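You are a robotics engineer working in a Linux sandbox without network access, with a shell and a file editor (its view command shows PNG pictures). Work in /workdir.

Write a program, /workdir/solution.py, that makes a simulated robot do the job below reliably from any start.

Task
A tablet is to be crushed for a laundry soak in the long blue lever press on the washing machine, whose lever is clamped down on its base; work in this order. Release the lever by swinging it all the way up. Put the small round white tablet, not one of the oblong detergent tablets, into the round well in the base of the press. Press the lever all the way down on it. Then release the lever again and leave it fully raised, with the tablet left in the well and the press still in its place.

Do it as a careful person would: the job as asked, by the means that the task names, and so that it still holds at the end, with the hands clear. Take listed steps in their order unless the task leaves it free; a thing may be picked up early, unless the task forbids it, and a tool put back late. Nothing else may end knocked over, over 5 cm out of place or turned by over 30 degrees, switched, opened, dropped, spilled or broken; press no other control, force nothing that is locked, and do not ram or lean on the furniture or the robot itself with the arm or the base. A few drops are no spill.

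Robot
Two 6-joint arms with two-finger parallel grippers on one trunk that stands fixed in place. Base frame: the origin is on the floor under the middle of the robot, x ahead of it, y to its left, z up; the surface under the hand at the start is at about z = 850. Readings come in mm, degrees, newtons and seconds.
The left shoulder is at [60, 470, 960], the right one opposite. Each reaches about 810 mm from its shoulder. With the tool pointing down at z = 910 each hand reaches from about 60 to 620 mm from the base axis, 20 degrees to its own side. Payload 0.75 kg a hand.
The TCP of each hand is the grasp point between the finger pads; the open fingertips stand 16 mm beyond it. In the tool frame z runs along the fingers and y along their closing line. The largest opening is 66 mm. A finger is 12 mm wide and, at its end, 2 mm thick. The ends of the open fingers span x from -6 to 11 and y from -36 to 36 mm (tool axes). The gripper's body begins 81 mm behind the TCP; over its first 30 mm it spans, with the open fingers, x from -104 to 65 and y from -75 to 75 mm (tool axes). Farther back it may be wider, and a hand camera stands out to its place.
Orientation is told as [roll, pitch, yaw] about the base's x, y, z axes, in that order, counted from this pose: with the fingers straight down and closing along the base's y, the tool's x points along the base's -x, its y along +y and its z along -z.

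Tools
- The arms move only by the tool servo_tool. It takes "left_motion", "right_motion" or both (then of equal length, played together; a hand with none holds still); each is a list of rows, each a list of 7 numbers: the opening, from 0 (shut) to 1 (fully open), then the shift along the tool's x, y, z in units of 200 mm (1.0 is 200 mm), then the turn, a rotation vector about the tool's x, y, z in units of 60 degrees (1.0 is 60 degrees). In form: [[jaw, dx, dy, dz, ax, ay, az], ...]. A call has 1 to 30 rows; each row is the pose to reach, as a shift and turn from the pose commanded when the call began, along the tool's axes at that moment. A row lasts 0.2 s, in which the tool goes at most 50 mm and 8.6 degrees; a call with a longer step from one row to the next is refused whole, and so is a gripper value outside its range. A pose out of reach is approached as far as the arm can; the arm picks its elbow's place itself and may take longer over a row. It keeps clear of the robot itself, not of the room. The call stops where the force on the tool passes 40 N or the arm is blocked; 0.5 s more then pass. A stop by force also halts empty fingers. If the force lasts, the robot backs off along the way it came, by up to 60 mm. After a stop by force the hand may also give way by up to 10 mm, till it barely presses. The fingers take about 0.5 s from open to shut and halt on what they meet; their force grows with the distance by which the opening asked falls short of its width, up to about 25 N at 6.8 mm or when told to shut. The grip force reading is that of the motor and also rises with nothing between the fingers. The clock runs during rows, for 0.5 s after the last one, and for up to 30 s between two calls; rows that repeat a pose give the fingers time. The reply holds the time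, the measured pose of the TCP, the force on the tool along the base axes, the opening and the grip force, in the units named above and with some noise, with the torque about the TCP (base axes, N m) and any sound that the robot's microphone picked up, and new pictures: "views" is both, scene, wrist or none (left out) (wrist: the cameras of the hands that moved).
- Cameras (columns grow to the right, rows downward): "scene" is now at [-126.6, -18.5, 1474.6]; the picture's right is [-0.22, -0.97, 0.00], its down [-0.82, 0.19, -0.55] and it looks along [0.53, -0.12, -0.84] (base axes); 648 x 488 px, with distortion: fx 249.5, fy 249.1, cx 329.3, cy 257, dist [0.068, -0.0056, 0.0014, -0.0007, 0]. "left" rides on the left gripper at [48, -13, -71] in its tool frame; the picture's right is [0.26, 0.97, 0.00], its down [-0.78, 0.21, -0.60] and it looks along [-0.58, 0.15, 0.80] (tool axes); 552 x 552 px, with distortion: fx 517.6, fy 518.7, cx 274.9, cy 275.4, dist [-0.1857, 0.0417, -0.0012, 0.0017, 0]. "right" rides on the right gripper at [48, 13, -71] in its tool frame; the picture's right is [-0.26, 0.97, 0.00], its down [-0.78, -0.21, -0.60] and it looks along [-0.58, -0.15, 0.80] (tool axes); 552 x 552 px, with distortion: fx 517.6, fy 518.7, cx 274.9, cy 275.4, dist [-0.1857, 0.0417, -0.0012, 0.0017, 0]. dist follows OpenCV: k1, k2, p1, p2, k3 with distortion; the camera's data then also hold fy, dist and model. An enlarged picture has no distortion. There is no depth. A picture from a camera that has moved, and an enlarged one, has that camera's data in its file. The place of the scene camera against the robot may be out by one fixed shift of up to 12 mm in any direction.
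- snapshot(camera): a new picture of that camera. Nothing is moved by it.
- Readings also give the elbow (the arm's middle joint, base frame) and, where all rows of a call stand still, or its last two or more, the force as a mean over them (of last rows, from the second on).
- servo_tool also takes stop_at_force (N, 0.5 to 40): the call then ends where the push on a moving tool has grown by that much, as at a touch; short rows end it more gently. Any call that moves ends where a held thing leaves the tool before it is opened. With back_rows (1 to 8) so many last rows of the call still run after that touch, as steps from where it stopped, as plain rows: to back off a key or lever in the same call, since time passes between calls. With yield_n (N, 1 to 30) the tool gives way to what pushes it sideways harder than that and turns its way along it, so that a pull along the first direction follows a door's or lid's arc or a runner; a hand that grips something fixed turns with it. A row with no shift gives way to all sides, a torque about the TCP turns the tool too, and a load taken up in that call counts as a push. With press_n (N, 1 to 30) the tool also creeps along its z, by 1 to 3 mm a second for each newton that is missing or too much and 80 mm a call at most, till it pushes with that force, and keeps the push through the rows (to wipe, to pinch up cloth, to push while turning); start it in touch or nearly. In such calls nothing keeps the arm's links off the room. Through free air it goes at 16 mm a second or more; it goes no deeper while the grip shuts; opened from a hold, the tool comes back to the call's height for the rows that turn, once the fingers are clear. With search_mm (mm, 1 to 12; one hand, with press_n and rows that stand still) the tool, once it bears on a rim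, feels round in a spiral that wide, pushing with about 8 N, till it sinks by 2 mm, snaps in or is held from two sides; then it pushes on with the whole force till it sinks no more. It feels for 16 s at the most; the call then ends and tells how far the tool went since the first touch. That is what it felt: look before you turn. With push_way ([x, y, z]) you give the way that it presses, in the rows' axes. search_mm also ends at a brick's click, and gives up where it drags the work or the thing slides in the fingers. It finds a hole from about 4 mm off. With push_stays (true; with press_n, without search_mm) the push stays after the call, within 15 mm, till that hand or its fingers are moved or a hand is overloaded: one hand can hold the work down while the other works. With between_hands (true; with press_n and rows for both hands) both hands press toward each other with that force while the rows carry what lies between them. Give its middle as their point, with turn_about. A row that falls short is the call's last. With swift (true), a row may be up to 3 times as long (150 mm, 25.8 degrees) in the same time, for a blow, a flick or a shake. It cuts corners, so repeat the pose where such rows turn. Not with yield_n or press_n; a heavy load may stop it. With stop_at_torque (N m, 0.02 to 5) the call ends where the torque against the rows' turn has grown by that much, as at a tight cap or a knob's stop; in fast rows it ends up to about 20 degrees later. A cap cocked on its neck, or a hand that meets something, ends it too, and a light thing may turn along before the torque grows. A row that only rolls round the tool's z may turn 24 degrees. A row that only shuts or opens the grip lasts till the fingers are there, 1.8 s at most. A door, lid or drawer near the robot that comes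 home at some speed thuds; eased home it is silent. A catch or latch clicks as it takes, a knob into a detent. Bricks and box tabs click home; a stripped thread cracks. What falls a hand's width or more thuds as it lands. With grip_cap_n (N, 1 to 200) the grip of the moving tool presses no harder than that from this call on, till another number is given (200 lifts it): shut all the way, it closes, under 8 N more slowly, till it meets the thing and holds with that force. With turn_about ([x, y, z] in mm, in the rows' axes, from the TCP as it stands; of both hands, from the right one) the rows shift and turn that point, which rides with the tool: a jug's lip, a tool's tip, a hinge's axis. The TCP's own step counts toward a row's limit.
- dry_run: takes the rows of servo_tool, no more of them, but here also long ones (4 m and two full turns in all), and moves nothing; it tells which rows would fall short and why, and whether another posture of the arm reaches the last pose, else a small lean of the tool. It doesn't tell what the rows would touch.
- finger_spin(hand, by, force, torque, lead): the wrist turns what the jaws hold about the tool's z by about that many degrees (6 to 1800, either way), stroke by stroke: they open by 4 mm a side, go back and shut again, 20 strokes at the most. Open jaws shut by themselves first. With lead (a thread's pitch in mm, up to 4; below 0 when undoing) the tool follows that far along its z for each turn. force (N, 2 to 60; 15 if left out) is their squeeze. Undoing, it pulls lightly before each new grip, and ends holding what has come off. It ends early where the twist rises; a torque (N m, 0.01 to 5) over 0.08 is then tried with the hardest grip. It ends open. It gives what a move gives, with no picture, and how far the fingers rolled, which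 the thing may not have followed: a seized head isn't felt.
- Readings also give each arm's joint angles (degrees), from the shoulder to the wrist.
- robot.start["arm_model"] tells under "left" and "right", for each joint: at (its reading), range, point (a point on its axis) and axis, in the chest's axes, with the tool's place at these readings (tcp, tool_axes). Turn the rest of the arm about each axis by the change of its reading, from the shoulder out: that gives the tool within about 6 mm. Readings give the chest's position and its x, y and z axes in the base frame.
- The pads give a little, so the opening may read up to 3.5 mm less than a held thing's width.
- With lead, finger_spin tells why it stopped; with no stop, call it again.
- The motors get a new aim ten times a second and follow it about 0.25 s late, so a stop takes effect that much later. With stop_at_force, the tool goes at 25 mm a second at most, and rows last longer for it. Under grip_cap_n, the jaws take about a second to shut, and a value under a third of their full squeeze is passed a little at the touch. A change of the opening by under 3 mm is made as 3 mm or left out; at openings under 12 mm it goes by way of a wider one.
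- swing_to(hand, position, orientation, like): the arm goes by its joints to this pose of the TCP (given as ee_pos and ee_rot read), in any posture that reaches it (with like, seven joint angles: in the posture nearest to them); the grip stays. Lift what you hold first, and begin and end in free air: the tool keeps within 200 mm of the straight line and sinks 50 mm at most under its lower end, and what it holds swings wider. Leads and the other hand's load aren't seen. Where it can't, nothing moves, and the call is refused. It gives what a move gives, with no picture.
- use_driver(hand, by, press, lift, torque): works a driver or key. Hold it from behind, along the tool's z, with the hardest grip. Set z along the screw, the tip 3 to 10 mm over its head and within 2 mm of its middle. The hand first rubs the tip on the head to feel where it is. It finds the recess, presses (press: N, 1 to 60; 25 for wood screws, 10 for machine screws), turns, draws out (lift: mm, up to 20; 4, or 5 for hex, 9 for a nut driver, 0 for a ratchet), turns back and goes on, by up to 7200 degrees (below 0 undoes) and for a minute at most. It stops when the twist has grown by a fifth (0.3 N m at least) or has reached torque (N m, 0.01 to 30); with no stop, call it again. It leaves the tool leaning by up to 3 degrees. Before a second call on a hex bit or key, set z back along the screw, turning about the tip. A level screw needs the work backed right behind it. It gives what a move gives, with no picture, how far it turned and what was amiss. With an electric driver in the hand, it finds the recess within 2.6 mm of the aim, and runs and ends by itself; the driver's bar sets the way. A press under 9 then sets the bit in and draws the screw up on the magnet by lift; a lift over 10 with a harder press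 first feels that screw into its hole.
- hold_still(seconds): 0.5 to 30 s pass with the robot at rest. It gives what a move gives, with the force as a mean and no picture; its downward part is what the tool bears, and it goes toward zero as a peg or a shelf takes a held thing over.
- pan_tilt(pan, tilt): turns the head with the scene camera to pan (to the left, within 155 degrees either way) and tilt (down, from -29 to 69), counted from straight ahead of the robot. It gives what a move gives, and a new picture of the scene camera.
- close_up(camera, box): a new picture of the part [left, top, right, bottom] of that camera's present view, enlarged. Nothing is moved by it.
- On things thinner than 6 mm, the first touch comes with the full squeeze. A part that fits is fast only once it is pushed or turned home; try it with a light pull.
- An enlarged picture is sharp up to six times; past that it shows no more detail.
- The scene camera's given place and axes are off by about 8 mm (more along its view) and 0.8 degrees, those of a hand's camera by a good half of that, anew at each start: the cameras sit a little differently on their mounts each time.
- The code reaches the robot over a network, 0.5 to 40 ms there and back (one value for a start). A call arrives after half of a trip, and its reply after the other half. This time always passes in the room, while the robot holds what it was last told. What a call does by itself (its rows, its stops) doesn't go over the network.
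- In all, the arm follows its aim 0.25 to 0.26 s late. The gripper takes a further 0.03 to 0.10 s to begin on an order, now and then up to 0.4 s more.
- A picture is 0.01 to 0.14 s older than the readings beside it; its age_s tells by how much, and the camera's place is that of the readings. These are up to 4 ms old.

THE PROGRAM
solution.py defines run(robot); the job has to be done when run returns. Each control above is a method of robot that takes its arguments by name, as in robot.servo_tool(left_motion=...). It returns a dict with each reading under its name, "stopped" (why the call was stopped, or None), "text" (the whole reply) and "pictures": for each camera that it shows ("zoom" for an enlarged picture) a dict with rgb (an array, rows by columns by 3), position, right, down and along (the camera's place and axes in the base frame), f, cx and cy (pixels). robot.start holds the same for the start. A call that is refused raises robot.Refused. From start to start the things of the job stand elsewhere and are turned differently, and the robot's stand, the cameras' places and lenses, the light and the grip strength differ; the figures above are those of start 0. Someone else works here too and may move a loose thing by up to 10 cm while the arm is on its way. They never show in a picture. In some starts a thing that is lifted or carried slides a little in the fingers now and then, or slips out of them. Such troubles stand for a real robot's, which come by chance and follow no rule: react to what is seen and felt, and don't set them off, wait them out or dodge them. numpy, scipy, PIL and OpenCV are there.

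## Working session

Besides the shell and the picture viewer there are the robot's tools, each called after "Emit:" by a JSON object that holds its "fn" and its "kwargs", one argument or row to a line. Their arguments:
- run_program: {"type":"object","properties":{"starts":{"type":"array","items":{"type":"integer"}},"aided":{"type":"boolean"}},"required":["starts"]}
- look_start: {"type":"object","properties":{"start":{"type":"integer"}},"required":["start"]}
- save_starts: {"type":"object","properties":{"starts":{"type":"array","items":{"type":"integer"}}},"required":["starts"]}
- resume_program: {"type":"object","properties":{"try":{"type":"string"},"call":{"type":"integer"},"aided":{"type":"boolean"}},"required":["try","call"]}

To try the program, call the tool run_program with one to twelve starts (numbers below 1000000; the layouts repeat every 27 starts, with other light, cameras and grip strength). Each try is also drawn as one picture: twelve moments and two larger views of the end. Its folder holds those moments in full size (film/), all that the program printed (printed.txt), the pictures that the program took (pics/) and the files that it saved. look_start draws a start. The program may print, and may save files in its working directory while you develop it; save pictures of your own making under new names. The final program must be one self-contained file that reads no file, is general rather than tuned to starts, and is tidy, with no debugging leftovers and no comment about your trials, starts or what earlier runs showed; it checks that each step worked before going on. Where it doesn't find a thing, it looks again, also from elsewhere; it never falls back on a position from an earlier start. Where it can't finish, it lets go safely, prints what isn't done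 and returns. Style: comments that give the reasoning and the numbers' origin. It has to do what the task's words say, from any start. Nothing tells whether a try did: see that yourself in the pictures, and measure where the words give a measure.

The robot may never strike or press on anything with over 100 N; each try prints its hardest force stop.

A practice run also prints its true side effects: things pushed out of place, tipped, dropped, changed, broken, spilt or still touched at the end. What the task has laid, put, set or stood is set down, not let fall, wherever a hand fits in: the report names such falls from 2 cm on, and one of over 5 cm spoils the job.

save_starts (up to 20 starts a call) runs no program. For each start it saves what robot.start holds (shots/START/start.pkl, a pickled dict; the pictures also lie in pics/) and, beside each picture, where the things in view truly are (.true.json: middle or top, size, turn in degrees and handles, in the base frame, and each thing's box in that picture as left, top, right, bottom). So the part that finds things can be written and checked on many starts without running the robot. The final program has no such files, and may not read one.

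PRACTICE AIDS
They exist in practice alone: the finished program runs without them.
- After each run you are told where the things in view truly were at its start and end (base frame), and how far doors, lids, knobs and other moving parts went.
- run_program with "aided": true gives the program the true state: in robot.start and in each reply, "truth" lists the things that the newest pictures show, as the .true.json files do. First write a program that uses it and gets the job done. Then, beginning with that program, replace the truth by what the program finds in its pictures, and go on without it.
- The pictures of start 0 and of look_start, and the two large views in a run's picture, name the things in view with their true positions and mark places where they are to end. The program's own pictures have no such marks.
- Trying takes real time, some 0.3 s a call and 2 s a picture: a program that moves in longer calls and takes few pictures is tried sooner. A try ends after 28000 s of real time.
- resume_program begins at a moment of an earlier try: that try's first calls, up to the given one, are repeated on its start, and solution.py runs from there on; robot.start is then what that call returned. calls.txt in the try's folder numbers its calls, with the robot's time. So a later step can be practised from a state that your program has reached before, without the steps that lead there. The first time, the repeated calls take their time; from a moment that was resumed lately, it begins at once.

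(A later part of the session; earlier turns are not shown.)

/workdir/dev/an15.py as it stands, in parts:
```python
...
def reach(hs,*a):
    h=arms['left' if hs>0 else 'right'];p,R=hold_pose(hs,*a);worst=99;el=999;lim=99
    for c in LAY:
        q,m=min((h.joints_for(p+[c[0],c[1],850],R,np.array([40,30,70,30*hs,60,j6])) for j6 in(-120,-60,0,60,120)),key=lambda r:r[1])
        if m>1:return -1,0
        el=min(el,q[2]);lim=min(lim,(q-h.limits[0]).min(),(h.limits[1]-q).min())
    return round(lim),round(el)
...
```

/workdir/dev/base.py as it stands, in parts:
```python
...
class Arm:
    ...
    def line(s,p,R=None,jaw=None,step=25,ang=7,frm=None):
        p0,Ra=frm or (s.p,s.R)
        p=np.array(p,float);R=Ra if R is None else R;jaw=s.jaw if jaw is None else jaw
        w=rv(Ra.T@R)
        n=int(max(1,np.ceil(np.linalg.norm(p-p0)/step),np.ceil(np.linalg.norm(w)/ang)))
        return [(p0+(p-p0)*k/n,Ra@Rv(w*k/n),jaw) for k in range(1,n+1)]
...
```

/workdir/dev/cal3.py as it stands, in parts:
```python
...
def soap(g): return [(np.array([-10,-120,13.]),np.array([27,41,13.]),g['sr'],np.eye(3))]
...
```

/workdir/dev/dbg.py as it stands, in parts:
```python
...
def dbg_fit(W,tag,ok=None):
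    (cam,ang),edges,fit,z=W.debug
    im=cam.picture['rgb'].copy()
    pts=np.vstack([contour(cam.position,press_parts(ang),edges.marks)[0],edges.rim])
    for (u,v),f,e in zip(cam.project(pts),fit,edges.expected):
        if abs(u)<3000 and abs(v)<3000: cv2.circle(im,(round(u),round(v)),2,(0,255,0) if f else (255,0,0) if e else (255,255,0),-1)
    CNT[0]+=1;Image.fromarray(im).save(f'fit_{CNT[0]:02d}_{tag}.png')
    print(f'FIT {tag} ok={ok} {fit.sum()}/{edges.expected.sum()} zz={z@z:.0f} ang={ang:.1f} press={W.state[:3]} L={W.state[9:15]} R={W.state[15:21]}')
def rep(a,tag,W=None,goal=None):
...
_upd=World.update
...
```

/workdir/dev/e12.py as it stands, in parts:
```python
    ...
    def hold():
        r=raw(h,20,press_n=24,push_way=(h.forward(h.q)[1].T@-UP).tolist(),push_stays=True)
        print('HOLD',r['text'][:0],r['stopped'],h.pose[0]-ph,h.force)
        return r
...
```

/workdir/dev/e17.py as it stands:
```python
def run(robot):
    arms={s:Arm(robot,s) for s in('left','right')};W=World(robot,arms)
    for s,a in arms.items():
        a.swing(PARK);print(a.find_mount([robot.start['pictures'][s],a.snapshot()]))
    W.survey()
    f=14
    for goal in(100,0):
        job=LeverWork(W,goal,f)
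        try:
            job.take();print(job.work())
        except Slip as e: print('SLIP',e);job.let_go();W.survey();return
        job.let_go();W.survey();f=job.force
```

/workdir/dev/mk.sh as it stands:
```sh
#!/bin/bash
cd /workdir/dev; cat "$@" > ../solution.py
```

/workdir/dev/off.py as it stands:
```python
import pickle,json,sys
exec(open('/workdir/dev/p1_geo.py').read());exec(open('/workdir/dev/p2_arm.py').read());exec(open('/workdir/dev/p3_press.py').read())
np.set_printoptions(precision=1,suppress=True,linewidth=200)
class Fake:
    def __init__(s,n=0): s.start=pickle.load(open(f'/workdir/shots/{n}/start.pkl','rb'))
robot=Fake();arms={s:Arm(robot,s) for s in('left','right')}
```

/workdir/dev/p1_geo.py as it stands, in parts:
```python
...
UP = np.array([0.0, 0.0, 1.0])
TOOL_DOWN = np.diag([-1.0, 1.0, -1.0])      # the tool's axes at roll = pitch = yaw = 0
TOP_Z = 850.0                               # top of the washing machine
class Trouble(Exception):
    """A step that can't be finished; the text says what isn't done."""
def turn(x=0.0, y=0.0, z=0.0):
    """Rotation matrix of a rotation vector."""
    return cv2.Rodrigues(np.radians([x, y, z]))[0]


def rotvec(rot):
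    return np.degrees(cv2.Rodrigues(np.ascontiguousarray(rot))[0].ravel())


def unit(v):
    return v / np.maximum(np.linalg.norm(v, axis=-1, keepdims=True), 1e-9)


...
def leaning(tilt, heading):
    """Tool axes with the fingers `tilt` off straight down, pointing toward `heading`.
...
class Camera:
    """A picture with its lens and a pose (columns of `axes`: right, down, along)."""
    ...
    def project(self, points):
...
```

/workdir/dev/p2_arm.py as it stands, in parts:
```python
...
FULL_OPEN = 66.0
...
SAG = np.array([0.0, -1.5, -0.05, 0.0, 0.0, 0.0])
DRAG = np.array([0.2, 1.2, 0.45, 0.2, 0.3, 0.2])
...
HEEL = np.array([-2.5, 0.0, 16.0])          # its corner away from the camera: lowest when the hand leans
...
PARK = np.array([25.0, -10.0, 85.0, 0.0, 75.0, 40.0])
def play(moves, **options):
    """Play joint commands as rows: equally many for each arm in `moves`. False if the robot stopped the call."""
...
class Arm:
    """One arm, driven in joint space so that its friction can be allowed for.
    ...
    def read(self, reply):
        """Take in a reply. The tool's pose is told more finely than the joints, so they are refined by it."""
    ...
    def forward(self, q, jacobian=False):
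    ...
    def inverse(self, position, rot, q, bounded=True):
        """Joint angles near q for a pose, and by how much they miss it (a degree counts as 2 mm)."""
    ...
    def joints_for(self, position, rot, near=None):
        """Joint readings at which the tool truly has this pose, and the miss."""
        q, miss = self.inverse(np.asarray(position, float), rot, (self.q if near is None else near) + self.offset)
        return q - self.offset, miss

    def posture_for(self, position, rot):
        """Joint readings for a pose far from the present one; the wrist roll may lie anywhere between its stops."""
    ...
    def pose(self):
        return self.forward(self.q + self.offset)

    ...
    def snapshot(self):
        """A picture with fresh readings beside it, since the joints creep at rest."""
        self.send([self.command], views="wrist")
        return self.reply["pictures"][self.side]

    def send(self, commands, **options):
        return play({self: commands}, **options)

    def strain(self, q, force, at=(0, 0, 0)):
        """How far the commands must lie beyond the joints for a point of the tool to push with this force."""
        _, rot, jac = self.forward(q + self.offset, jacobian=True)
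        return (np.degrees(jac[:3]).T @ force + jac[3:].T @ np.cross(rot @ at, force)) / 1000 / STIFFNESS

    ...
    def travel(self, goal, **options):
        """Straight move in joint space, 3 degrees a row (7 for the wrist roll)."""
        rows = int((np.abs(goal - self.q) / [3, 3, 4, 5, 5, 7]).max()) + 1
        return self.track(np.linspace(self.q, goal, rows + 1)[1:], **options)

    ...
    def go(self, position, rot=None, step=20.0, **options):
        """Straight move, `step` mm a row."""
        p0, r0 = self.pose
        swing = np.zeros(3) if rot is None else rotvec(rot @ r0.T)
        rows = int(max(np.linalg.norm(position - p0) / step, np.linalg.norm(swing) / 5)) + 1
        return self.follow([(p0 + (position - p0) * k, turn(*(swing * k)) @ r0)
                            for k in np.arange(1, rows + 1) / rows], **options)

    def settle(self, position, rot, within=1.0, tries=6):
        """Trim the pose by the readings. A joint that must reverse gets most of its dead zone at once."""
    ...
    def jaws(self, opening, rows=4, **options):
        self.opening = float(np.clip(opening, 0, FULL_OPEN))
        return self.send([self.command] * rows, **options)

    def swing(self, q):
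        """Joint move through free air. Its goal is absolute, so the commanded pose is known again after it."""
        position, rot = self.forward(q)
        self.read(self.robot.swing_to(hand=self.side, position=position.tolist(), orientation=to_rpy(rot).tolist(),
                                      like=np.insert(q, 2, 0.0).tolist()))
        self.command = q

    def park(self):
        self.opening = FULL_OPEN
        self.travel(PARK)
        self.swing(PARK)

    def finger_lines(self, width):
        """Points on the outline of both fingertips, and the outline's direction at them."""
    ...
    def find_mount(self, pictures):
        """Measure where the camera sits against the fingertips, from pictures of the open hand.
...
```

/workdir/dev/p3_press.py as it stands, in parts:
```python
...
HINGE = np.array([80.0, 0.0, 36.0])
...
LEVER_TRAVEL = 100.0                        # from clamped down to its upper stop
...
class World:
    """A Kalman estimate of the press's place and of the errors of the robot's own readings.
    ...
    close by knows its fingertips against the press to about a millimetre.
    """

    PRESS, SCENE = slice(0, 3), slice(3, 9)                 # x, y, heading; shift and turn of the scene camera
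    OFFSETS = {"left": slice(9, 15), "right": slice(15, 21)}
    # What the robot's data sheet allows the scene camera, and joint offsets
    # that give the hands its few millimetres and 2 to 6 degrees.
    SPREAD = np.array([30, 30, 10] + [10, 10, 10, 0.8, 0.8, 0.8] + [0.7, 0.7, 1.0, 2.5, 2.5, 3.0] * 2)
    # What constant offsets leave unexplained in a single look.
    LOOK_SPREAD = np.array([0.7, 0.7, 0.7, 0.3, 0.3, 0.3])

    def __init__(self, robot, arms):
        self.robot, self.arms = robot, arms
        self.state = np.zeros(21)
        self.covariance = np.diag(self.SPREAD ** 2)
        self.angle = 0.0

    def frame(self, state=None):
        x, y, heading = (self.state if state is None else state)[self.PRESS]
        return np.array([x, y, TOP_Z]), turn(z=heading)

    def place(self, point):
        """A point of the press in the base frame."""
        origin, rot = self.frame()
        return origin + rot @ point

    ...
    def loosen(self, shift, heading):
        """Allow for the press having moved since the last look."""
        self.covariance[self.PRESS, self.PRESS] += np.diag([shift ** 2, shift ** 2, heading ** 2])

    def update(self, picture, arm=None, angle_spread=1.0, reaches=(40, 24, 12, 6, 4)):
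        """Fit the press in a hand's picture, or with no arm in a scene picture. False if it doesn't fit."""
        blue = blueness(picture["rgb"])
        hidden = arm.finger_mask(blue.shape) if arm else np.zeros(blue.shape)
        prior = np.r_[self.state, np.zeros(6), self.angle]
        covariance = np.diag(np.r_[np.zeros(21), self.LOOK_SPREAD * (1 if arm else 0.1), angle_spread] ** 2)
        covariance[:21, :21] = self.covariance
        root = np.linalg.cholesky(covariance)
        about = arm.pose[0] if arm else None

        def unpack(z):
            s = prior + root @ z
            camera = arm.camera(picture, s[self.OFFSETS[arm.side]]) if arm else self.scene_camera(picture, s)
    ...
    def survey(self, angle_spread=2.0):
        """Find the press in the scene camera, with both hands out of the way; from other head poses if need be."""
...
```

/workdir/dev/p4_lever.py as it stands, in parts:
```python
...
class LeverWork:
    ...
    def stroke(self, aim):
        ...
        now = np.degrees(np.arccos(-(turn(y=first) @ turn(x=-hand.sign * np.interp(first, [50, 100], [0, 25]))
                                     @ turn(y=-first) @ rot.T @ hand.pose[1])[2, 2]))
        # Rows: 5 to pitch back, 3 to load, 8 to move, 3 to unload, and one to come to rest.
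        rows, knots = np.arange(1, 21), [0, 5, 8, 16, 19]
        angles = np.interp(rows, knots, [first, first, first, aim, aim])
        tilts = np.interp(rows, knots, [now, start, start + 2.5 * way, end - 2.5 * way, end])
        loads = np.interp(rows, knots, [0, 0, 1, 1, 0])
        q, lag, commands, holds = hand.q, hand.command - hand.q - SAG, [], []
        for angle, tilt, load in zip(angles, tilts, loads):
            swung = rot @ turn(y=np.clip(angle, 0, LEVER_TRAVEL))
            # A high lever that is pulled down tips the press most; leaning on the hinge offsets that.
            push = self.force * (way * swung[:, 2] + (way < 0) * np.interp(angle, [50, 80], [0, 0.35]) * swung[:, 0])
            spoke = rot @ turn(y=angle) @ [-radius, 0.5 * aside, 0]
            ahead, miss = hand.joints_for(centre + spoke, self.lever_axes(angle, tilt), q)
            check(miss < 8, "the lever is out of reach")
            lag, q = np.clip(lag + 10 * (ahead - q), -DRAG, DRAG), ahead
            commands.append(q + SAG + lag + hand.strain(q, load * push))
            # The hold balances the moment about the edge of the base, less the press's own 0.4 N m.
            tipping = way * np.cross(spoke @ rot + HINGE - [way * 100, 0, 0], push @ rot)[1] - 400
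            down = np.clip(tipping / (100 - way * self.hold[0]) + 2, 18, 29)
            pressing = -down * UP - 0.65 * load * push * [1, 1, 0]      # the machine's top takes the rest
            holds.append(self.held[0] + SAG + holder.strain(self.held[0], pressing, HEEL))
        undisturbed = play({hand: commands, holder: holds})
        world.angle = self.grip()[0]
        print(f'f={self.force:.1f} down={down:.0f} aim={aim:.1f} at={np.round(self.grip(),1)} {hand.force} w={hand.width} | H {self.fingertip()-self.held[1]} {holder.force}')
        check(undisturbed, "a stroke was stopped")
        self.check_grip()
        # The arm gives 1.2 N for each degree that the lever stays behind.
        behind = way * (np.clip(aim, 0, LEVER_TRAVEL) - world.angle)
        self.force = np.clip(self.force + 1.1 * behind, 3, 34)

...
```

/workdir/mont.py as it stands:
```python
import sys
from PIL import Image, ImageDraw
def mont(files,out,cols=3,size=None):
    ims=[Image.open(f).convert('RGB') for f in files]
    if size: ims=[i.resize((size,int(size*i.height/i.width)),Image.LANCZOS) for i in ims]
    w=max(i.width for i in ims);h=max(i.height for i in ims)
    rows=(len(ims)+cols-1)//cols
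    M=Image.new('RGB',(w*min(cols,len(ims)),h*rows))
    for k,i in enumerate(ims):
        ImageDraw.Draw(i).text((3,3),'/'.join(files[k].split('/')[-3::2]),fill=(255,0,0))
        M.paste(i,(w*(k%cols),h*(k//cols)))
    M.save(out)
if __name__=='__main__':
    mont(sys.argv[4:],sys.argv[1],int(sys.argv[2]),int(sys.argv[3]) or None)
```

```bash
cd /workdir; ls runs/023_start1; python3 mont.py /tmp/m.png 3 0 runs/023_start1/fit_0[2-5]*.png runs/023_start1/fit_06*
```

```text
calls.txt
film
film.png
fit_01_scene.png
fit_02_right.png
fit_03_right.png
fit_04_left.png
fit_05_left.png
fit_06_scene.png
pics
printed.txt
solution.py
```

View /tmp/m.png

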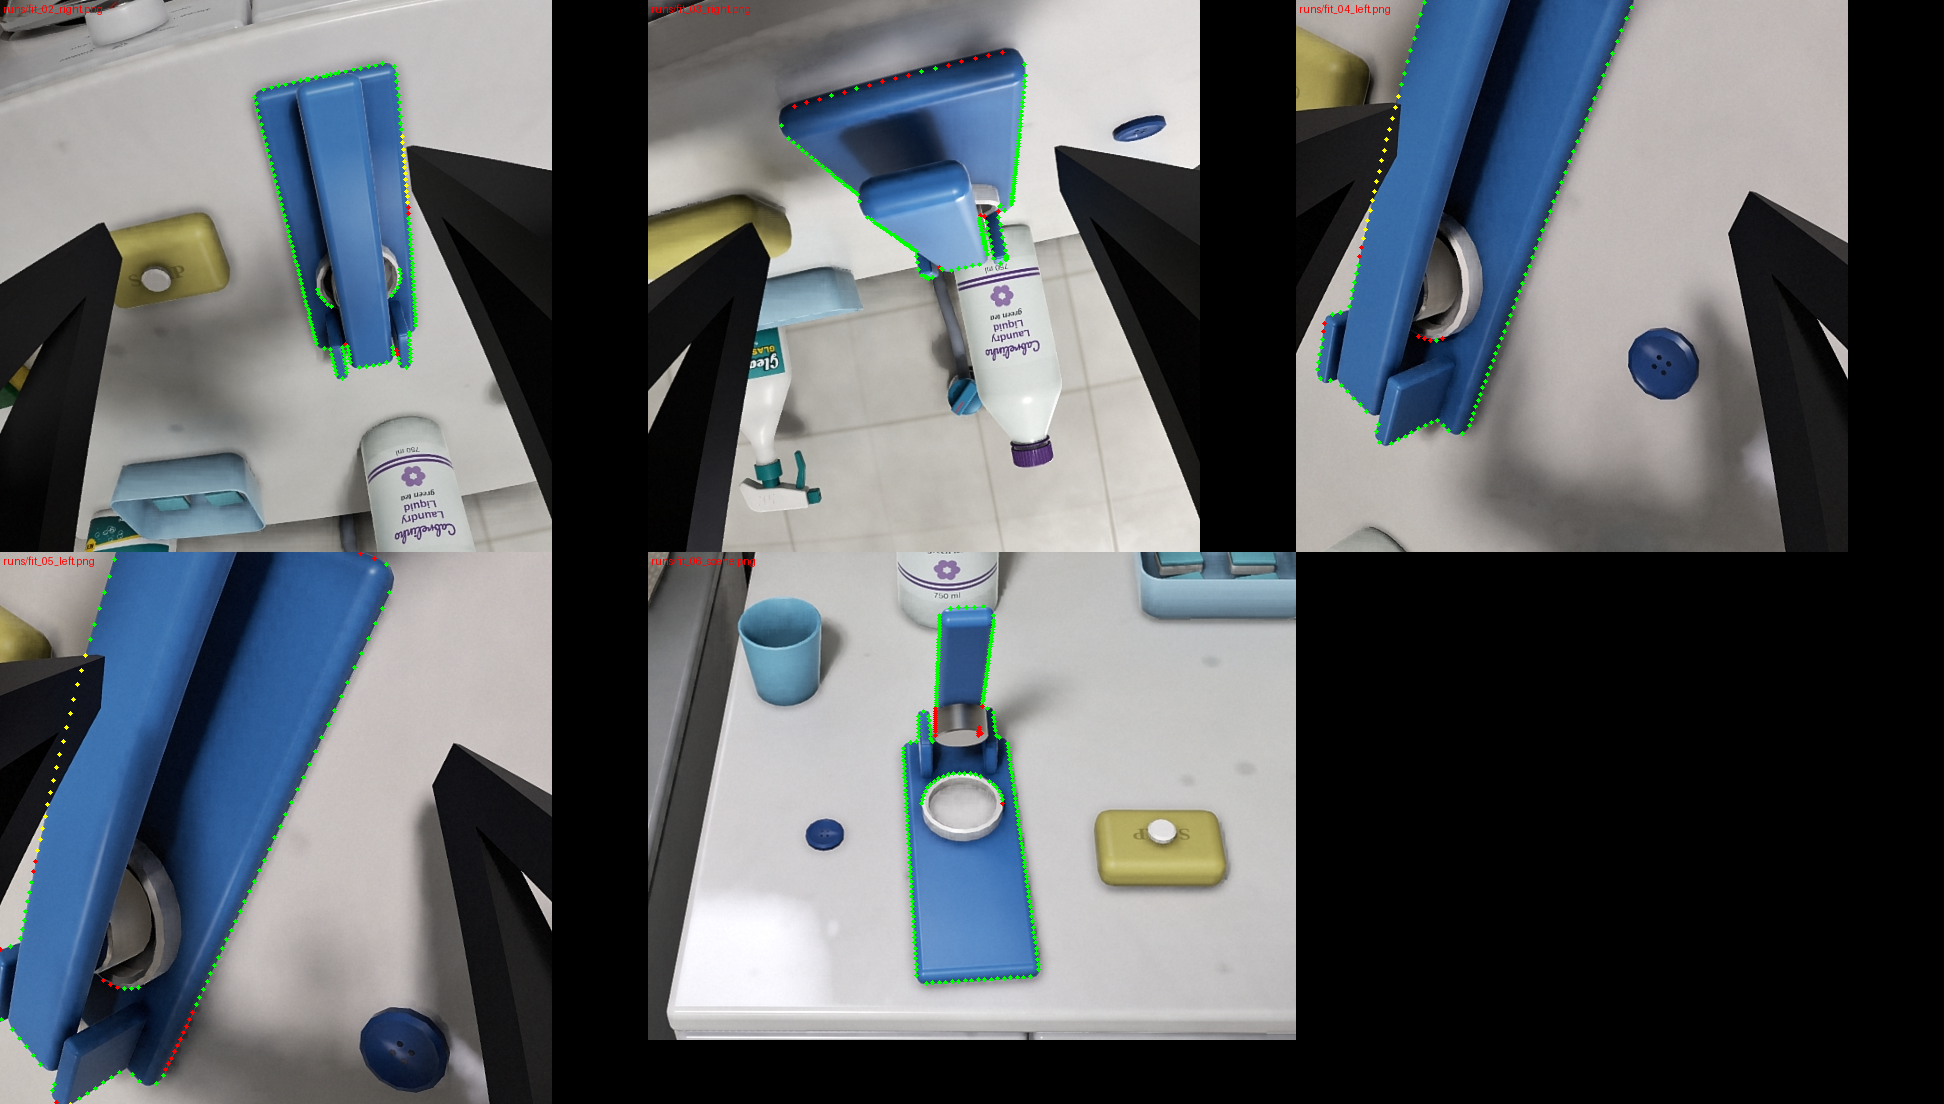

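```bash
cd /workdir/dev; python3 - <<'E'
s=open('p4_lever.py').read()
s=s.replace('''            down = np.clip(tipping / (100 - way * self.hold[0]) + 2, 18, 29)
            pressing = -down * UP - 0.65 * load * push * [1, 1, 0]      # the machine's top takes the rest
''','''            down = np.clip(tipping / (100 - way * self.hold[0]) + 2, 18, 27)
            pressing = -down * UP - 0.7 * load * (push @ across) * across + 6 * (way > 0) * outward
''')
s=s.replace('''        for angle, tilt, load in zip(angles, tilts, loads):
''','''        across = unit(np.cross(UP, self.held[1] - holder.shoulder))
        outward = np.cross(across, UP)
        for angle, tilt, load in zip(angles, tilts, loads):
''')
s=s.replace("{holder.force}')\n","{holder.force}',tru(world))\n")
open('p4_lever.py','w').write(s)
E
cat >> dbg.py <<'E'
LOOKS=[]
def _update(self,picture,arm=None,*a,**k):
    LOOKS.append(dict(picture=picture,side=arm and arm.side,q=arm and arm.q,width=arm and arm.width,mount=arm and (arm.mount.position,arm.mount.axes),args=(a,k),state=self.state.copy(),cov=self.covariance.copy(),angle=self.angle))
    pickle.dump(LOOKS,open('looks.pkl','wb'))
    ok=_upd(self,picture,arm,*a,**k);dbg_fit(self,arm.side if arm else 'scene',ok)
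    return ok
World.update=_update
def tru(W):
    if 'truth' not in W.robot.start:return ''
    T=W.robot.snapshot(camera='scene')['truth']
    return ' '.join(f"{t['name'][:9]} {t.get('centre')} {t.get('turn',t.get('turned',''))}" if 0 else str({k:v for k,v in t.items() if k not in('box','size','name','handles')}) for t in T if t['name'] in('pill crusher','crusher lever') and 'centre' in t)
E
./mk.sh p1_geo.py p2_arm.py p3_press.py p4_lever.py dbg.py e17.py; python3 - <<'E'
import json
d=json.load(open('/workdir/shots/1/pics/000_scene.true.json'))
d=d if isinstance(d,list) else d.get('things',d)
for t in d:
    if 'crusher' in t['name'] or t['name']=='tablet':print(t)
E
```

```text
{'name': 'crusher lever', 'centre': [437.0, -5.0, 885.0], 'handles': [[355.0, -5.0, 888.0]], 'moves': 'turns', 'axis': [0.0, -1.0, 0.0], 'pivot': [520.0, -5.0, 886.0], 'now': 0.0, 'shut_open': [-100.0, 0.0], 'box': [235, 271, 259, 333]}
{'name': 'tablet', 'centre': [430.0, -125.0, 879.0], 'size': [18.0, 18.0, 6.0], 'yaw': 90.0, 'tilt': 0, 'foot_top_z': [876.0, 882.0], 'box': [289, 286, 296, 291]}
{'name': 'pill crusher', 'top': [470.0, -5.0, 863.0], 'size': [40.0, 40.0], 'yaw': -90.0}
{'name': 'pill crusher', 'centre': [440.0, -5.0, 872.0], 'size': [75.0, 200.0, 45.0], 'yaw': -90.0, 'tilt': 0, 'foot_top_z': [850.0, 895.0], 'box': [228, 268, 270, 340]}
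```

```bash
cd /workdir/dev; python3 - <<'E'
s=open('dbg.py').read()
s=s[:s.index("    return ' '.join(f")]+'''    return ' '.join(f"L{t['now']}" if 'now' in t else f"P{t['centre']}/{t['yaw']+90}/{t['tilt']}" for t in T if t['name'] in('pill crusher','crusher lever') and 'centre' in t)
'''
open('dbg.py','w').write(s)
E
./mk.sh p1_geo.py p2_arm.py p3_press.py p4_lever.py dbg.py e17.py
```

```text
(no output)
```

Emit:
{"fn": "run_program", "kwargs": {
  "starts": [1],
  "aided": true
}}

```text
start 1: the program ran to its end; ended at 84 s after 58 calls; force stops 0; side effects: none; picture: runs/024_start1/film.png
truly, at the start (base frame, mm): crusher lever middle [437.0, -5.0, 885.0], turned to 0.0 degrees (shut -100.0, open 0.0); tablet middle [430.0, -125.0, 879.0], turned 90.0 degrees; pill crusher top [470.0, -5.0, 863.0], turned -90.0 degrees; gall soap bar middle [430.0, -125.0, 863.0], turned 90.0 degrees; button middle [450.0, 95.0, 852.0], turned 90.0 degrees; pill crusher middle [440.0, -5.0, 872.0], turned -90.0 degrees; washing machine program dial middle [299.0, -115.0, 776.0], turned to -0.0 degrees (shut 0.0, open 315.0); washing machine soap drawer middle [390.0, 66.0, 770.0], slid to 0.0 (shut 0.0, open 200.0); dosing cup middle [600.0, 135.0, 880.0], turned 90.0 degrees; tumble dryer start button middle [287.0, 255.0, 760.0], slid to -0.0 (shut 0.0, open 2.0); washing machine power button middle [307.0, -270.0, 760.0], slid to -0.0 (shut 0.0, open 2.0); sponge middle [500.0, -330.0, 866.0]; bottle cap middle [700.0, 15.0, 1063.0], turned -90.0 degrees; cleaning cloth middle [468.0, 352.0, 853.0], its own corners [[579.0, 238.0, 854.0], [584.0, 455.0, 853.0], [364.0, 462.0, 854.0], [359.0, 244.0, 853.0]], 100% lying open
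truly, at the end (base frame, mm): crusher lever middle [451.0, -4.0, 929.0], turned to -32.0 degrees (shut -100.0, open 0.0); tablet middle [430.0, -125.0, 879.0], turned 90.0 degrees; pill crusher top [471.0, -3.0, 863.0], turned -86.0 degrees; sponge middle [500.0, -330.0, 866.0]; cleaning cloth middle [468.0, 352.0, 853.0], its own corners [[579.0, 238.0, 854.0], [584.0, 455.0, 853.0], [364.0, 462.0, 854.0], [359.0, 244.0, 853.0]], 100% lying open; gall soap bar middle [430.0, -125.0, 863.0], turned 90.0 degrees; button middle [450.0, 95.0, 852.0], turned 90.0 degrees; dosing cup middle [600.0, 135.0, 880.0], turned 90.0 degrees; spray bottle trigger middle [807.0, -268.0, 1075.0], turned to -0.0 degrees (shut 0.0, open 20.0); bottle cap middle [700.0, 15.0, 1063.0], turned -90.0 degrees; detergent tablet middle [699.0, -235.0, 861.0], turned 102.0 degrees; washing machine power button middle [307.0, -270.0, 760.0], slid to -0.0 (shut 0.0, open 2.0); tumble dryer start button middle [287.0, 255.0, 760.0], slid to -0.0 (shut 0.0, open 2.0); tumble dryer power button middle [287.0, 360.0, 760.0], slid to -0.0 (shut 0.0, open 2.0); washing machine start button middle [307.0, -375.0, 760.0], slid to -0.0 (shut 0.0, open 2.0); pill crusher middle [442.0, -4.0, 872.0], turned -86.0 degrees
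truly, parts that move: crusher lever turns from -100 (shut) to 0 (open) degrees: 0 at the start, -35.5 to 0 on the way, -32 at the end; washing machine program dial turns from 0 (shut) to 315 (open) degrees: -0 at the start, -0 to -0 on the way, -0 at the end; washing machine soap drawer slides from 0 (shut) to 200 (open) mm: 0 at the start, 0 to 0 on the way, 0 at the end; tumble dryer start button slides from 0 (shut) to 2 (open) mm: -0 at the start, -0 to -0 on the way, -0 at the end; washing machine power button slides from 0 (shut) to 2 (open) mm: -0 at the start, -0 to -0 on the way, -0 at the end; tumble dryer power button slides from 0 (shut) to 2 (open) mm: -0 at the start, -0 to -0 on the way, -0 at the end; washing machine start button slides from 0 (shut) to 2 (open) mm: -0 at the start, -0 to -0 on the way, -0 at the end; spray bottle trigger turns from 0 (shut) to 20 (open) degrees: -0 at the start, -0 to -0 on the way, -0 at the end
True
True
FIT scene ok=True 171/171 zz=6 ang=-0.2 press=[438.5 -12.4  -0.3] L=[0. 0. 0. 0. 0. 0.] R=[0. 0. 0. 0. 0. 0.]
FIT right ok=True 160/167 zz=1 ang=-0.6 press=[436.9  -8.9  -0.5] L=[0. 0. 0. 0. 0. 0.] R=[-0.  -0.3 -0.3  1.3  1.3 -1.6]
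FIT right ok=True 177/192 zz=42 ang=0.0 press=[443.2   0.1   1.1] L=[0. 0. 0. 0. 0. 0.] R=[-0.1  0.1 -0.3  1.1 -0.3 -3.1]
FIT left ok=True 92/101 zz=1 ang=-0.2 press=[442.8  -0.3   1.2] L=[-0.4 -0.2 -0.1 -1.1  1.6 -1. ] R=[-0.1  0.  -0.2  1.1 -0.4 -3.1]
FIT left ok=True 77/93 zz=3 ang=-0.1 press=[441.9   0.5   1.2] L=[-0.5 -0.1 -0.2 -1.1  1.9 -1.1] R=[ 0.1  0.1 -0.2  1.1 -0.3 -3. ]
pin t=28.3 p=[376.7  31.4 874.9] err=[0.2 2.3 0.1] lag=[ 0.   0.7  0.8 -1.7  0.1  0.5] F=[  9.6 -11.   14. ] T=[-0.26, -0.11, 0.18] w=0.0 g=25.4 
f=14.0 down=18 aim=11.0 at=[  7.6 179.2   1.6] [ 4.1  9.3 -1.2] w=29.1 | H [-2.2 -2.1  1.1] [-2.1 -0.8 16.9] L-7.9 P[438.0, -5.0, 875.0]/1.0/4
f=17.7 down=22 aim=14.8 at=[ 13.9 178.5   0.7] [4.4 7.  3.6] w=28.8 | H [-3.  -2.5  0.7] [ 1.4 -5.1 21.8] L-15.7 P[438.0, -5.0, 874.0]/2.0/2
f=18.7 down=23 aim=22.0 at=[ 20.9 177.5   0.7] [3.8 3.6 4.4] w=28.8 | H [-3.2 -3.   0.5] [-4.8 -1.1 21.3] L-23.5 P[438.0, -5.0, 874.0]/3.0/2
pin t=59.2 p=[379.7  32.  875.8] err=[-0.3 -0.1  0.3] lag=[ 0.   0.7  0.8 -1.8  0.2  0.3] F=[ 2.9 -4.8 13.1] T=[-0.36, -0.1, 0.33] w=0.0 g=24.9 
stopped in row 17 (right hand): the held thing left the tool; the commanded pose is now the measured one
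f=19.9 down=26 aim=31.1 at=[ 33.1 178.6  -1.4] [-2.4 -8.4 -0.8] w=0.0 | H [-0.2 -1.1  1.1] [-1.   2.3 -0.5] L-35.5 P[439.0, -5.0, 878.0]/4.0/9
SLIP a stroke was stopped
FIT scene ok=True 159/166 zz=2 ang=31.2 press=[442.6  -0.1   3.9] L=[-0.5 -0.1 -0.2 -1.1  1.9 -1.1] R=[ 0.1  0.1 -0.2  1.1 -0.3 -3. ]
```

```bash
cd /workdir/dev; cat > an16.py <<'E'
exec(open('/workdir/dev/off.py').read())
run=sys.argv[1];n=int(run.split('start')[1])%27
L=pickle.load(open(f'/workdir/runs/{run}/looks.pkl','rb'))
robot=Fake(n);arms={s:Arm(robot,s) for s in('left','right')}
raw={s:arms[s].mount for s in arms}
np.set_printoptions(precision=2)
for l in L:
    W=World(robot,arms);W.state=np.zeros(21);W.state[:3]=[440,-5,0];W.angle=l['angle']
    W.covariance=np.diag(np.r_[[.01,.01,.01],W.SPREAD[3:9],[1e-3]*12]**2)
    a=l['side'] and arms[l['side']]
    if not a:continue
    # free camera pose against the true press
    a.q=l['q'];a.width=l['width'];a.mount=Camera(l['picture'],*l['mount']);a.offset=np.zeros(6)
    W.state[9:]=l['state'][9:]
    W.state[9:]=[-.4,-.2,-.1,-1.1,1.6,-1,0,-.3,-.3,1.3,1.3,-1.6]
    W.LOOK_SPREAD=np.array([10,10,10,3,3,3.])
    ok=W.update(l['picture'],a,1,reaches=(60,40,24,12,6,4));(cam,ang),e,f,z=W.debug
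    cam=Camera(cam.picture,cam.position+[440,-5,850],cam.axes)
    Rt=cam.axes@a.mount.axes.T;pt=cam.position-Rt@a.mount.position
    p,R=a.forward(a.q)
    dq=a.inverse(pt,Rt,a.q,False)[0]-a.q
    print(a.side,ok,f.sum(),e.expected.sum(),round(ang,1),'q',a.q.round(),'dp',pt-p,'drot',rotvec(Rt@R.T),'dq',dq, 'mount',a.mount.position-raw[a.side].position)
E
python3 an16.py 024_start1
```

```text
right True 160 167 -0.6 q [62. 30. 51. -5. 98. 62.] dp [-2.2   0.71  4.11] drot [-0.15  1.53  2.23] dq [-0.27  0.83 -2.27  1.34  2.13 -2.42] mount [  8.67   3.01 -17.26]
right True 178 192 0.0 q [ 79.  32.  87. -58.  64. 108.] dp [-6.39 -0.22 -2.88] drot [-1.88  1.63  0.2 ] dq [ 0.4   0.36 -0.97  2.41  1.17 -2.8 ] mount [  8.67   3.01 -17.26]
left True 92 101 -0.1 q [36. 23. 90. 44. 58. 21.] dp [-2.18  2.52  0.35] drot [ 0.88 -0.06 -3.14] dq [-0.15  0.63 -1.48 -1.32  2.84 -1.27] mount [-4.68  2.61  0.1 ]
left True 76 92 -0.1 q [40. 28. 90. 47. 52. 21.] dp [-1.38  1.59 -0.15] drot [ 0.88  0.05 -3.29] dq [-0.23  0.9  -1.93 -1.62  3.18 -0.95] mount [-4.68  2.61  0.1 ]
```

```bash
cd /workdir/dev; cat > an17.py <<'E'
exec(open('/workdir/dev/off.py').read())
from PIL import Image
np.set_printoptions(precision=2)
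def load(f):
    d=json.load(open(f+'.json'));d['rgb']=np.array(Image.open(f+'.png').convert('RGB'));return d
import os;print(sorted(os.listdir('/workdir/runs/024_start1/pics'))[:14])
robot=Fake(1);ims=[]
for s,k in(('left','002'),('right','004')):
    a=Arm(robot,s);raw=a.mount;p0=load(f'/workdir/runs/024_start1/pics/000_{s}');print(p0['position'],robot.start['pictures'][s]['position'],raw.position)
    import glob
    p1=load(sorted(glob.glob(f'/workdir/runs/024_start1/pics/*{s}.json'))[1][:-5])
    print(a.find_mount([p0,p1]),a.mount.position-raw.position,rotvec(a.mount.axes@raw.axes.T))
    im=np.max([p0['rgb'],p1['rgb']],axis=0).copy()
    for c,col in((raw,(255,0,0)),(a.mount,(0,255,0))):
        for u,v in c.project(a.finger_lines(66)[0]):cv2.circle(im,(round(u),round(v)),2,col,-1)
    ims.append(im)
Image.fromarray(np.hstack(ims)).save('/tmp/m.png')
E
python3 an17.py
```

```text
['000_left.json', '000_left.png', '000_right.json', '000_right.png', '000_scene.json', '000_scene.png', '002_left.json', '002_left.png', '004_right.json', '004_right.png', '005_scene.json', '005_scene.png', '006_zoom.json', '006_zoom.png']
[230.5, 72.2, 1225.6] [ 230.5   72.2 1225.6] [ 47.25 -12.64 -71.29]
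True [-4.68  2.61  0.1 ] [ 0.74 -0.3   0.24]
[227.8, -89.3, 1217.8] [ 227.8  -89.3 1217.8] [ 43.89  11.79 -63.6 ]
True [  8.67   3.01 -17.26] [-1.52  0.11 -0.34]
```

View /tmp/m.png

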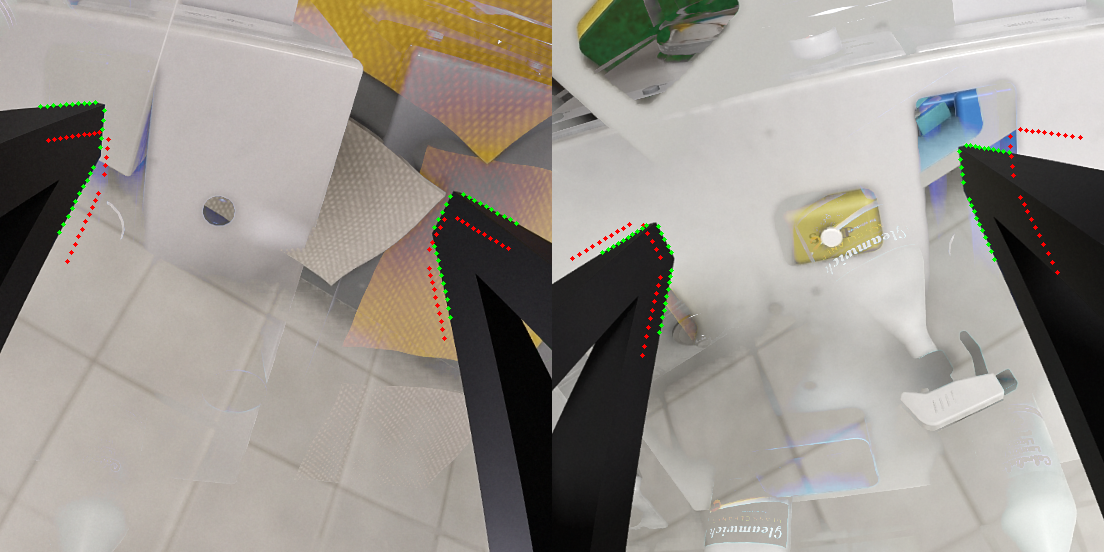

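```bash
cd /workdir/dev; python3 - <<'E'
s=open('p3_press.py').read()
s=s.replace('''    # What constant offsets leave unexplained in a single look.
    LOOK_SPREAD = np.array([0.7, 0.7, 0.7, 0.3, 0.3, 0.3])
''','''    # What those offsets leave unexplained in a single look.
    LOOK_SPREAD = np.array([0.5, 0.5, 0.5, 0.25, 0.25, 0.25])
''')
s=s.replace('''        self.angle = 0.0
''','''        self.angle = 0.0
        self.looked_from = {side: arm.q for side, arm in arms.items()}
''')
s=s.replace('''        prior = np.r_[self.state''','''        if arm:                             # the offsets change with the posture, so the newest look counts most
            own, moved = self.OFFSETS[arm.side], np.abs(arm.q - self.looked_from[arm.side]).max()
            self.covariance[own, own] += np.diag(self.SPREAD[own] * min(moved / 100, 0.5)) ** 2
            self.looked_from[arm.side] = arm.q
        prior = np.r_[self.state''')
open('p3_press.py','w').write(s)
E
cat > p4_lever.py <<'E'


# ------------------------------------------------------------------ the lever
# The press weighs 4 N and stands loose, and its hinge is stiff. So one hand
# pinches the lever's end from the sides while the other pins the base down.

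GRIP = np.array([-176.0, 0.0, 1.0])         # from the hinge of the lowered lever: mid-thickness, 14 mm from its end
PAD = np.array([2.7, 0.0, 5.0])             # middle of the finger pads, in tool axes
BASE_TOP = 12.0
# The lever is worked in strokes during which the hand also pitches between
# these tilts, its pads turning on the lever. Shoulder and elbow then move the
# way in which their friction doesn't add to the force reading, which would
# otherwise reach the robot's 40 N stop.
STROKE, TILTS = 13.5, np.array([58.0, 80.0])
# Stages of a swing: the angle at which each ends, and where the other hand
# pins the base (x, distance from the middle line, tilt, heading, roll). A hold
# lies as far from the edge that the press would tip over as leaves 10 mm
# between the hands. Leaning 40 degrees the finger bears with its rubber pad.
# Past 45 its bare back touches, which will do only for the first stage, where
# the pull is nearly straight up. Only the left hand has room to hold under a
# low lever, because of the soap.
FAR_LEFT, FAR_RIGHT = (52, 29, 40, 75, 40), (52, 29, 40, 85, 70)
RAISING = [(25, {"left": (-62, 13, 49, 105, 90)}),
           (62, {"left": (-58, 27, 40, 102, 40)}),
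           (LEVER_TRAVEL, {"left": (-88, 18, 40, 95, 40), "right": (-88, 18, 40, 80, -30)})]
LOWERING = [(62, {"left": FAR_LEFT, "right": FAR_RIGHT}),
            (25, {"left": FAR_LEFT}),
            (0, {"left": FAR_LEFT})]


class Slip(Exception):
    """Something didn't go as planned; letting go, looking again and starting over may mend it."""


def check(condition, complaint):
    if not condition:
        raise Slip(complaint)


class LeverWork:
    """One spell of work on the lever, from coming in to backing out, with each hand keeping its role."""

    def __init__(self, world, goal, force):
        self.world, self.goal, self.force = world, goal, force
        self.way = 1 if goal > 0 else -1
        _, side, self.hold = self.stage()
        self.holder = world.arms[side]
        self.hand = world.arms["right" if side == "left" else "left"]
        self.tilt = 0.0                     # of the hand on the lever
        self.gripping = False
        self.pinned = None                  # the holder's joints and fingertip when it pinned the base
        self.exits = {}                     # the pose by which each hand came in

    def stage(self):
        """End angle, holding hand and hold of the stage that the lever is in."""
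        stages = RAISING if self.way > 0 else LOWERING
        end, holds = next((s for s in stages if self.way * (s[0] - self.world.angle) > 5), stages[-1])
        # With the press left of the middle, the raised lever is out of the right hand's reach.
        side = "right" if "right" in holds and self.world.state[1] > 15 else "left"
        return end, side, holds[side]

    def hold_pose(self, back=0.0, up=0.0):
        x, y, tilt, heading, roll = self.hold
        sign = self.holder.sign
        rot = self.world.frame()[1] @ leaning(tilt, -sign * heading) @ turn(z=sign * roll)
        return self.world.place([x, sign * y, BASE_TOP + up]) - rot @ (HEEL + [0, 0, back]), rot

    def lever_axes(self, angle, tilt):
        """Tool axes for the lever: camera underneath, and high up twisted toward its own shoulder for reach."""
        twist = self.hand.sign * np.interp(angle, [50, 100], [0, 25])
        return self.world.frame()[1] @ turn(y=angle) @ turn(x=twist) @ turn(y=-angle - tilt) @ TOOL_DOWN

    def lever_pose(self, back=0.0):
        self.tilt = self.tilts(self.world.angle)[0]
        rot = self.lever_axes(self.world.angle, self.tilt)
        return self.world.place(HINGE + turn(y=self.world.angle) @ GRIP) - rot @ (PAD + [0, 0, back]), rot

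    def tilts(self, lowest):
        """First and last tilt of a stroke; steeper near the bottom, to keep the camera off the machine."""
        return (TILTS - np.clip(8 - lowest, 0, 8))[::self.way]

    def look(self, arm, angle_spread=1.0):
        check(self.world.update(arm.snapshot(), arm, angle_spread), "the press isn't where it was")

    def come_in(self):
        world, hand, holder = self.world, self.hand, self.holder
        # Above the front of the press, 60 mm clear of the lever at any angle.
        self.exits[hand] = world.place([-130, 20 * hand.sign, 190]), world.frame()[1] @ turn(y=-5) @ TOOL_DOWN
        check(hand.travel(hand.posture_for(*self.exits[hand])), "the way to the lever is blocked")
        world.loosen(3, 1)
        self.look(hand, angle_spread=4)
        position, rot = self.hold_pose(back=80)
        self.exits[holder] = position + [0, 80 * holder.sign, 60], rot
        check(holder.travel(holder.posture_for(*self.exits[holder])), "the way to the base is blocked")

    def engage(self):
        """Pin the base and pinch the lever, each hand after a look from close by."""
        hand, holder = self.hand, self.holder
        hand.opening = FULL_OPEN
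        check(hand.go(*self.lever_pose(back=50)), "the way to the lever is blocked")
        self.look(hand, angle_spread=3)
        holder.opening = 0
        for back in (80, 35):
            check(holder.go(*self.hold_pose(back)), "the way to the base is blocked")
            self.look(holder)
        check(holder.go(*self.hold_pose(up=6), step=10), "the way to the base is blocked")
        holder.settle(*self.hold_pose(up=6), within=1.5)
        check(holder.go(*self.hold_pose(up=-2), step=4), "the base was met too early")
        holder.send([holder.q + SAG + holder.strain(holder.q, -14 * UP, HEEL)] * 2)
        self.pinned = holder.q, self.fingertip()
        check(abs(self.fingertip()[2] - TOP_Z - BASE_TOP) < 6, "the fingertip isn't on the base")

        hand.opening, self.gripping = 46, True              # 8 mm either side of the lever
        check(hand.go(*self.lever_pose(), step=10), "the fingers met the lever")
        hand.settle(*self.lever_pose(), within=1.2)
        hand.jaws(0)
        print('grip', np.round(self.grip(), 1), hand.width, self.fingertip() - self.world.place([self.hold[0], holder.sign*self.hold[1], BASE_TOP]), tru(self.world))
        self.check_grip()

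    def disengage(self):
        """Let go of the lever while the base is still pinned, then of the base."""
        hand, holder = self.hand, self.holder
        if self.gripping:
            hand.jaws(50)
            hand.go(hand.pose[0] - 50 * hand.pose[1][:, 2])
            self.gripping = False
        if self.pinned:
            holder.send([holder.q + SAG] * 2)
            self.world.state[:2] += (self.fingertip() - self.pinned[1])[:2]     # the press went with the fingertip
            self.world.loosen(2, 2)
            self.pinned = None
            holder.go(holder.pose[0] + 8 * UP)
            holder.go(holder.pose[0] - 70 * holder.pose[1][:, 2])

    def back_out(self):
        self.disengage()
        if self.holder in self.exits:
            self.holder.go(self.exits[self.holder][0])
            self.holder.park()
        if self.hand in self.exits:
            self.hand.go(*self.exits[self.hand])
            self.hand.park()

    def fingertip(self):
        position, rot = self.holder.pose
        return position + rot @ HEEL

    def hinge(self):
        return self.world.place(HINGE) + (self.fingertip() - self.pinned[1]) * [1, 1, 0]

    def grip(self):
        """Where the pads are about the hinge: the lever's angle, their radius, their distance from its plane."""
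        position, rot = self.hand.pose
        x, y, z = (position + rot @ PAD - self.hinge()) @ self.world.frame()[1]
        return np.degrees(np.arctan2(z, -x) - GRIP[2] / -GRIP[0]), np.hypot(x, z), y

    def check_grip(self):
        _, radius, aside = self.grip()
        check(25 < self.hand.width < 35, "the lever isn't between the fingers")
        check(abs(radius + GRIP[0]) < 9 and abs(aside) < 12, "the press or the grip has slid")

    def stroke(self, aim):
        """One call: pitch back unloaded, take up the force, move the lever to `aim`, ease off.

        The wrist never rests under load, since at rest the joints' friction
        can show in the force reading in any direction.
        """
        world, hand, holder, way = self.world, self.hand, self.holder, self.way
        centre, (first, radius, aside), rot = self.hinge(), self.grip(), world.frame()[1]
        start, end = self.tilts(min(first, aim))
        # Rows: 5 to pitch back, 3 to load, 8 to move, 3 to unload, and one to come to rest.
        rows, knots = np.arange(1, 21), [0, 5, 8, 16, 19]
        angles = np.interp(rows, knots, [first, first, first, aim, aim])
        tilts = np.interp(rows, knots, [self.tilt, start, start + 2.5 * way, end - 2.5 * way, end])
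        loads = np.interp(rows, knots, [0, 0, 1, 1, 0])
        self.tilt = end
        q, lag, commands, holds = hand.q, hand.command - hand.q - SAG, [], []
        for angle, tilt, load in zip(angles, tilts, loads):
            spoke = turn(y=angle) @ [-radius, 0.5 * aside, GRIP[2]]
            axes = self.lever_axes(angle, tilt)
            ahead, miss = hand.joints_for(centre + rot @ spoke - axes @ PAD, axes, q)
            check(miss < 8, "the lever is out of reach")
            push, pressing = self.forces(angle, HINGE + spoke, load)
            lag, q = np.clip(lag + 10 * (ahead - q), -DRAG, DRAG), ahead
            commands.append(q + SAG + lag + hand.strain(q, push, PAD))
            holds.append(self.pinned[0] + SAG + holder.strain(self.pinned[0], pressing, HEEL))
        undisturbed = play({hand: commands, holder: holds})
        world.angle = self.grip()[0]
        print(f'f={self.force:.1f} down={-pressing[2]:.0f} aim={aim:.1f} at={np.round(self.grip(),1)} {hand.force} w={hand.width} | H {self.fingertip()-self.pinned[1]} {holder.force}',tru(world))
        check(undisturbed, "a stroke was stopped")
        self.check_grip()
        # The arm gives about 1.2 N for each degree that the lever stays behind.
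        behind = way * (np.clip(aim, 0, LEVER_TRAVEL) - world.angle)
        self.force = np.clip(self.force + 1.1 * behind, 3, 34)

    def forces(self, angle, pads, load):
        """The forces with which the two hands are to push, at this share of the lever's load."""
        way, (x, y, *_), rot = self.way, self.hold, self.world.frame()[1]
        # A high lever that is pulled down tips the press most; leaning on the hinge offsets that.
        lean = np.interp(angle, [50, 80], [0, 0.35]) if way < 0 else 0
        push = self.force * turn(y=angle) @ [lean, 0, way]
        # The hold balances the moment about the end of the base, less the press's own 0.4 N m.
        tipping = way * np.cross(pads - [way * 100, 0, 0], push)[1] - 400
        down = np.clip(tipping / (100 - way * x) + 2, 18, 27)
        # Off the middle line it also rolls the press; a side pull keeps the base's load within 20 mm of that line.
        push[1] = -self.holder.sign * np.clip((y * down - 20 * (down + 4 - push[2])) / pads[2], 0, 6)
        push = load * rot @ push
        # Across its reach the holding arm is soft and must push back; the machine's top takes the rest.
        # Along its reach it is stiff, and a little preload keeps that part of its reading near zero.
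        across = unit(np.cross(UP, self.pinned[1] - self.holder.shoulder))
        return push, -down * UP - 0.7 * (push @ across) * across + 6 * (way > 0) * np.cross(across, UP)

    def work(self):
        """Go through the stages until the lever is at its stop (True) or the hands must change roles (False)."""
        self.come_in()
        for _ in range(6):
            end, side, self.hold = self.stage()
            if side != self.holder.side:
                return False
            self.engage()
            for _ in range(4):              # no more in one grip, as the pads creep
                left = self.way * (end - self.world.angle)
                last = left < STROKE
                # At a stop the stroke aims 4 degrees farther, to be sure of meeting it.
                self.stroke(end + 4 * self.way * (end == self.goal) if last
                            else self.world.angle + self.way * left / np.ceil(left / STROKE))
                if last and self.way * (end - self.world.angle) < (2.5 if end == self.goal else 4):
                    if end == self.goal:
                        return True
                    break
            self.disengage()
        raise Slip("the lever hardly moves")


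def swing_lever(world, goal, force):
    """Swing the lever to one of its stops and see that it is there. Returns the force that it took."""
    for _ in range(7):
        job = LeverWork(world, goal, force)
        try:
            at_stop = job.work()
        except Slip as slip:
            print(f"lever: {slip}; looking again")
            at_stop = False
        finally:
            job.back_out()
        force = job.force
        world.survey()
        if at_stop and abs(world.angle - goal) < 4:
            return force
    raise Trouble(f"the lever stands at {world.angle:.0f} degrees instead of {goal:.0f}")
E
cat > e17.py <<'E'
def run(robot):
    arms={s:Arm(robot,s) for s in('left','right')};W=World(robot,arms)
    for s,a in arms.items():
        a.swing(PARK);a.find_mount([robot.start['pictures'][s],a.snapshot()])
    W.survey()
    f=16
    for goal in(100,0):
      while 1:
        job=LeverWork(W,goal,f)
        try:
            ok=job.work()
        except Slip as e: print('SLIP',e);job.back_out();W.survey();return
        job.back_out();W.survey();f=job.force
        if ok:break
E
python3 - <<'E'
s=open('dbg.py').read()
s=s.replace(""" L={W.state[9:15]} R={W.state[15:21]}')""","""')""")
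open('dbg.py','w').write(s)
E
./mk.sh p1_geo.py p2_arm.py p3_press.py p4_lever.py dbg.py e17.py
```

```text
(no output)
```

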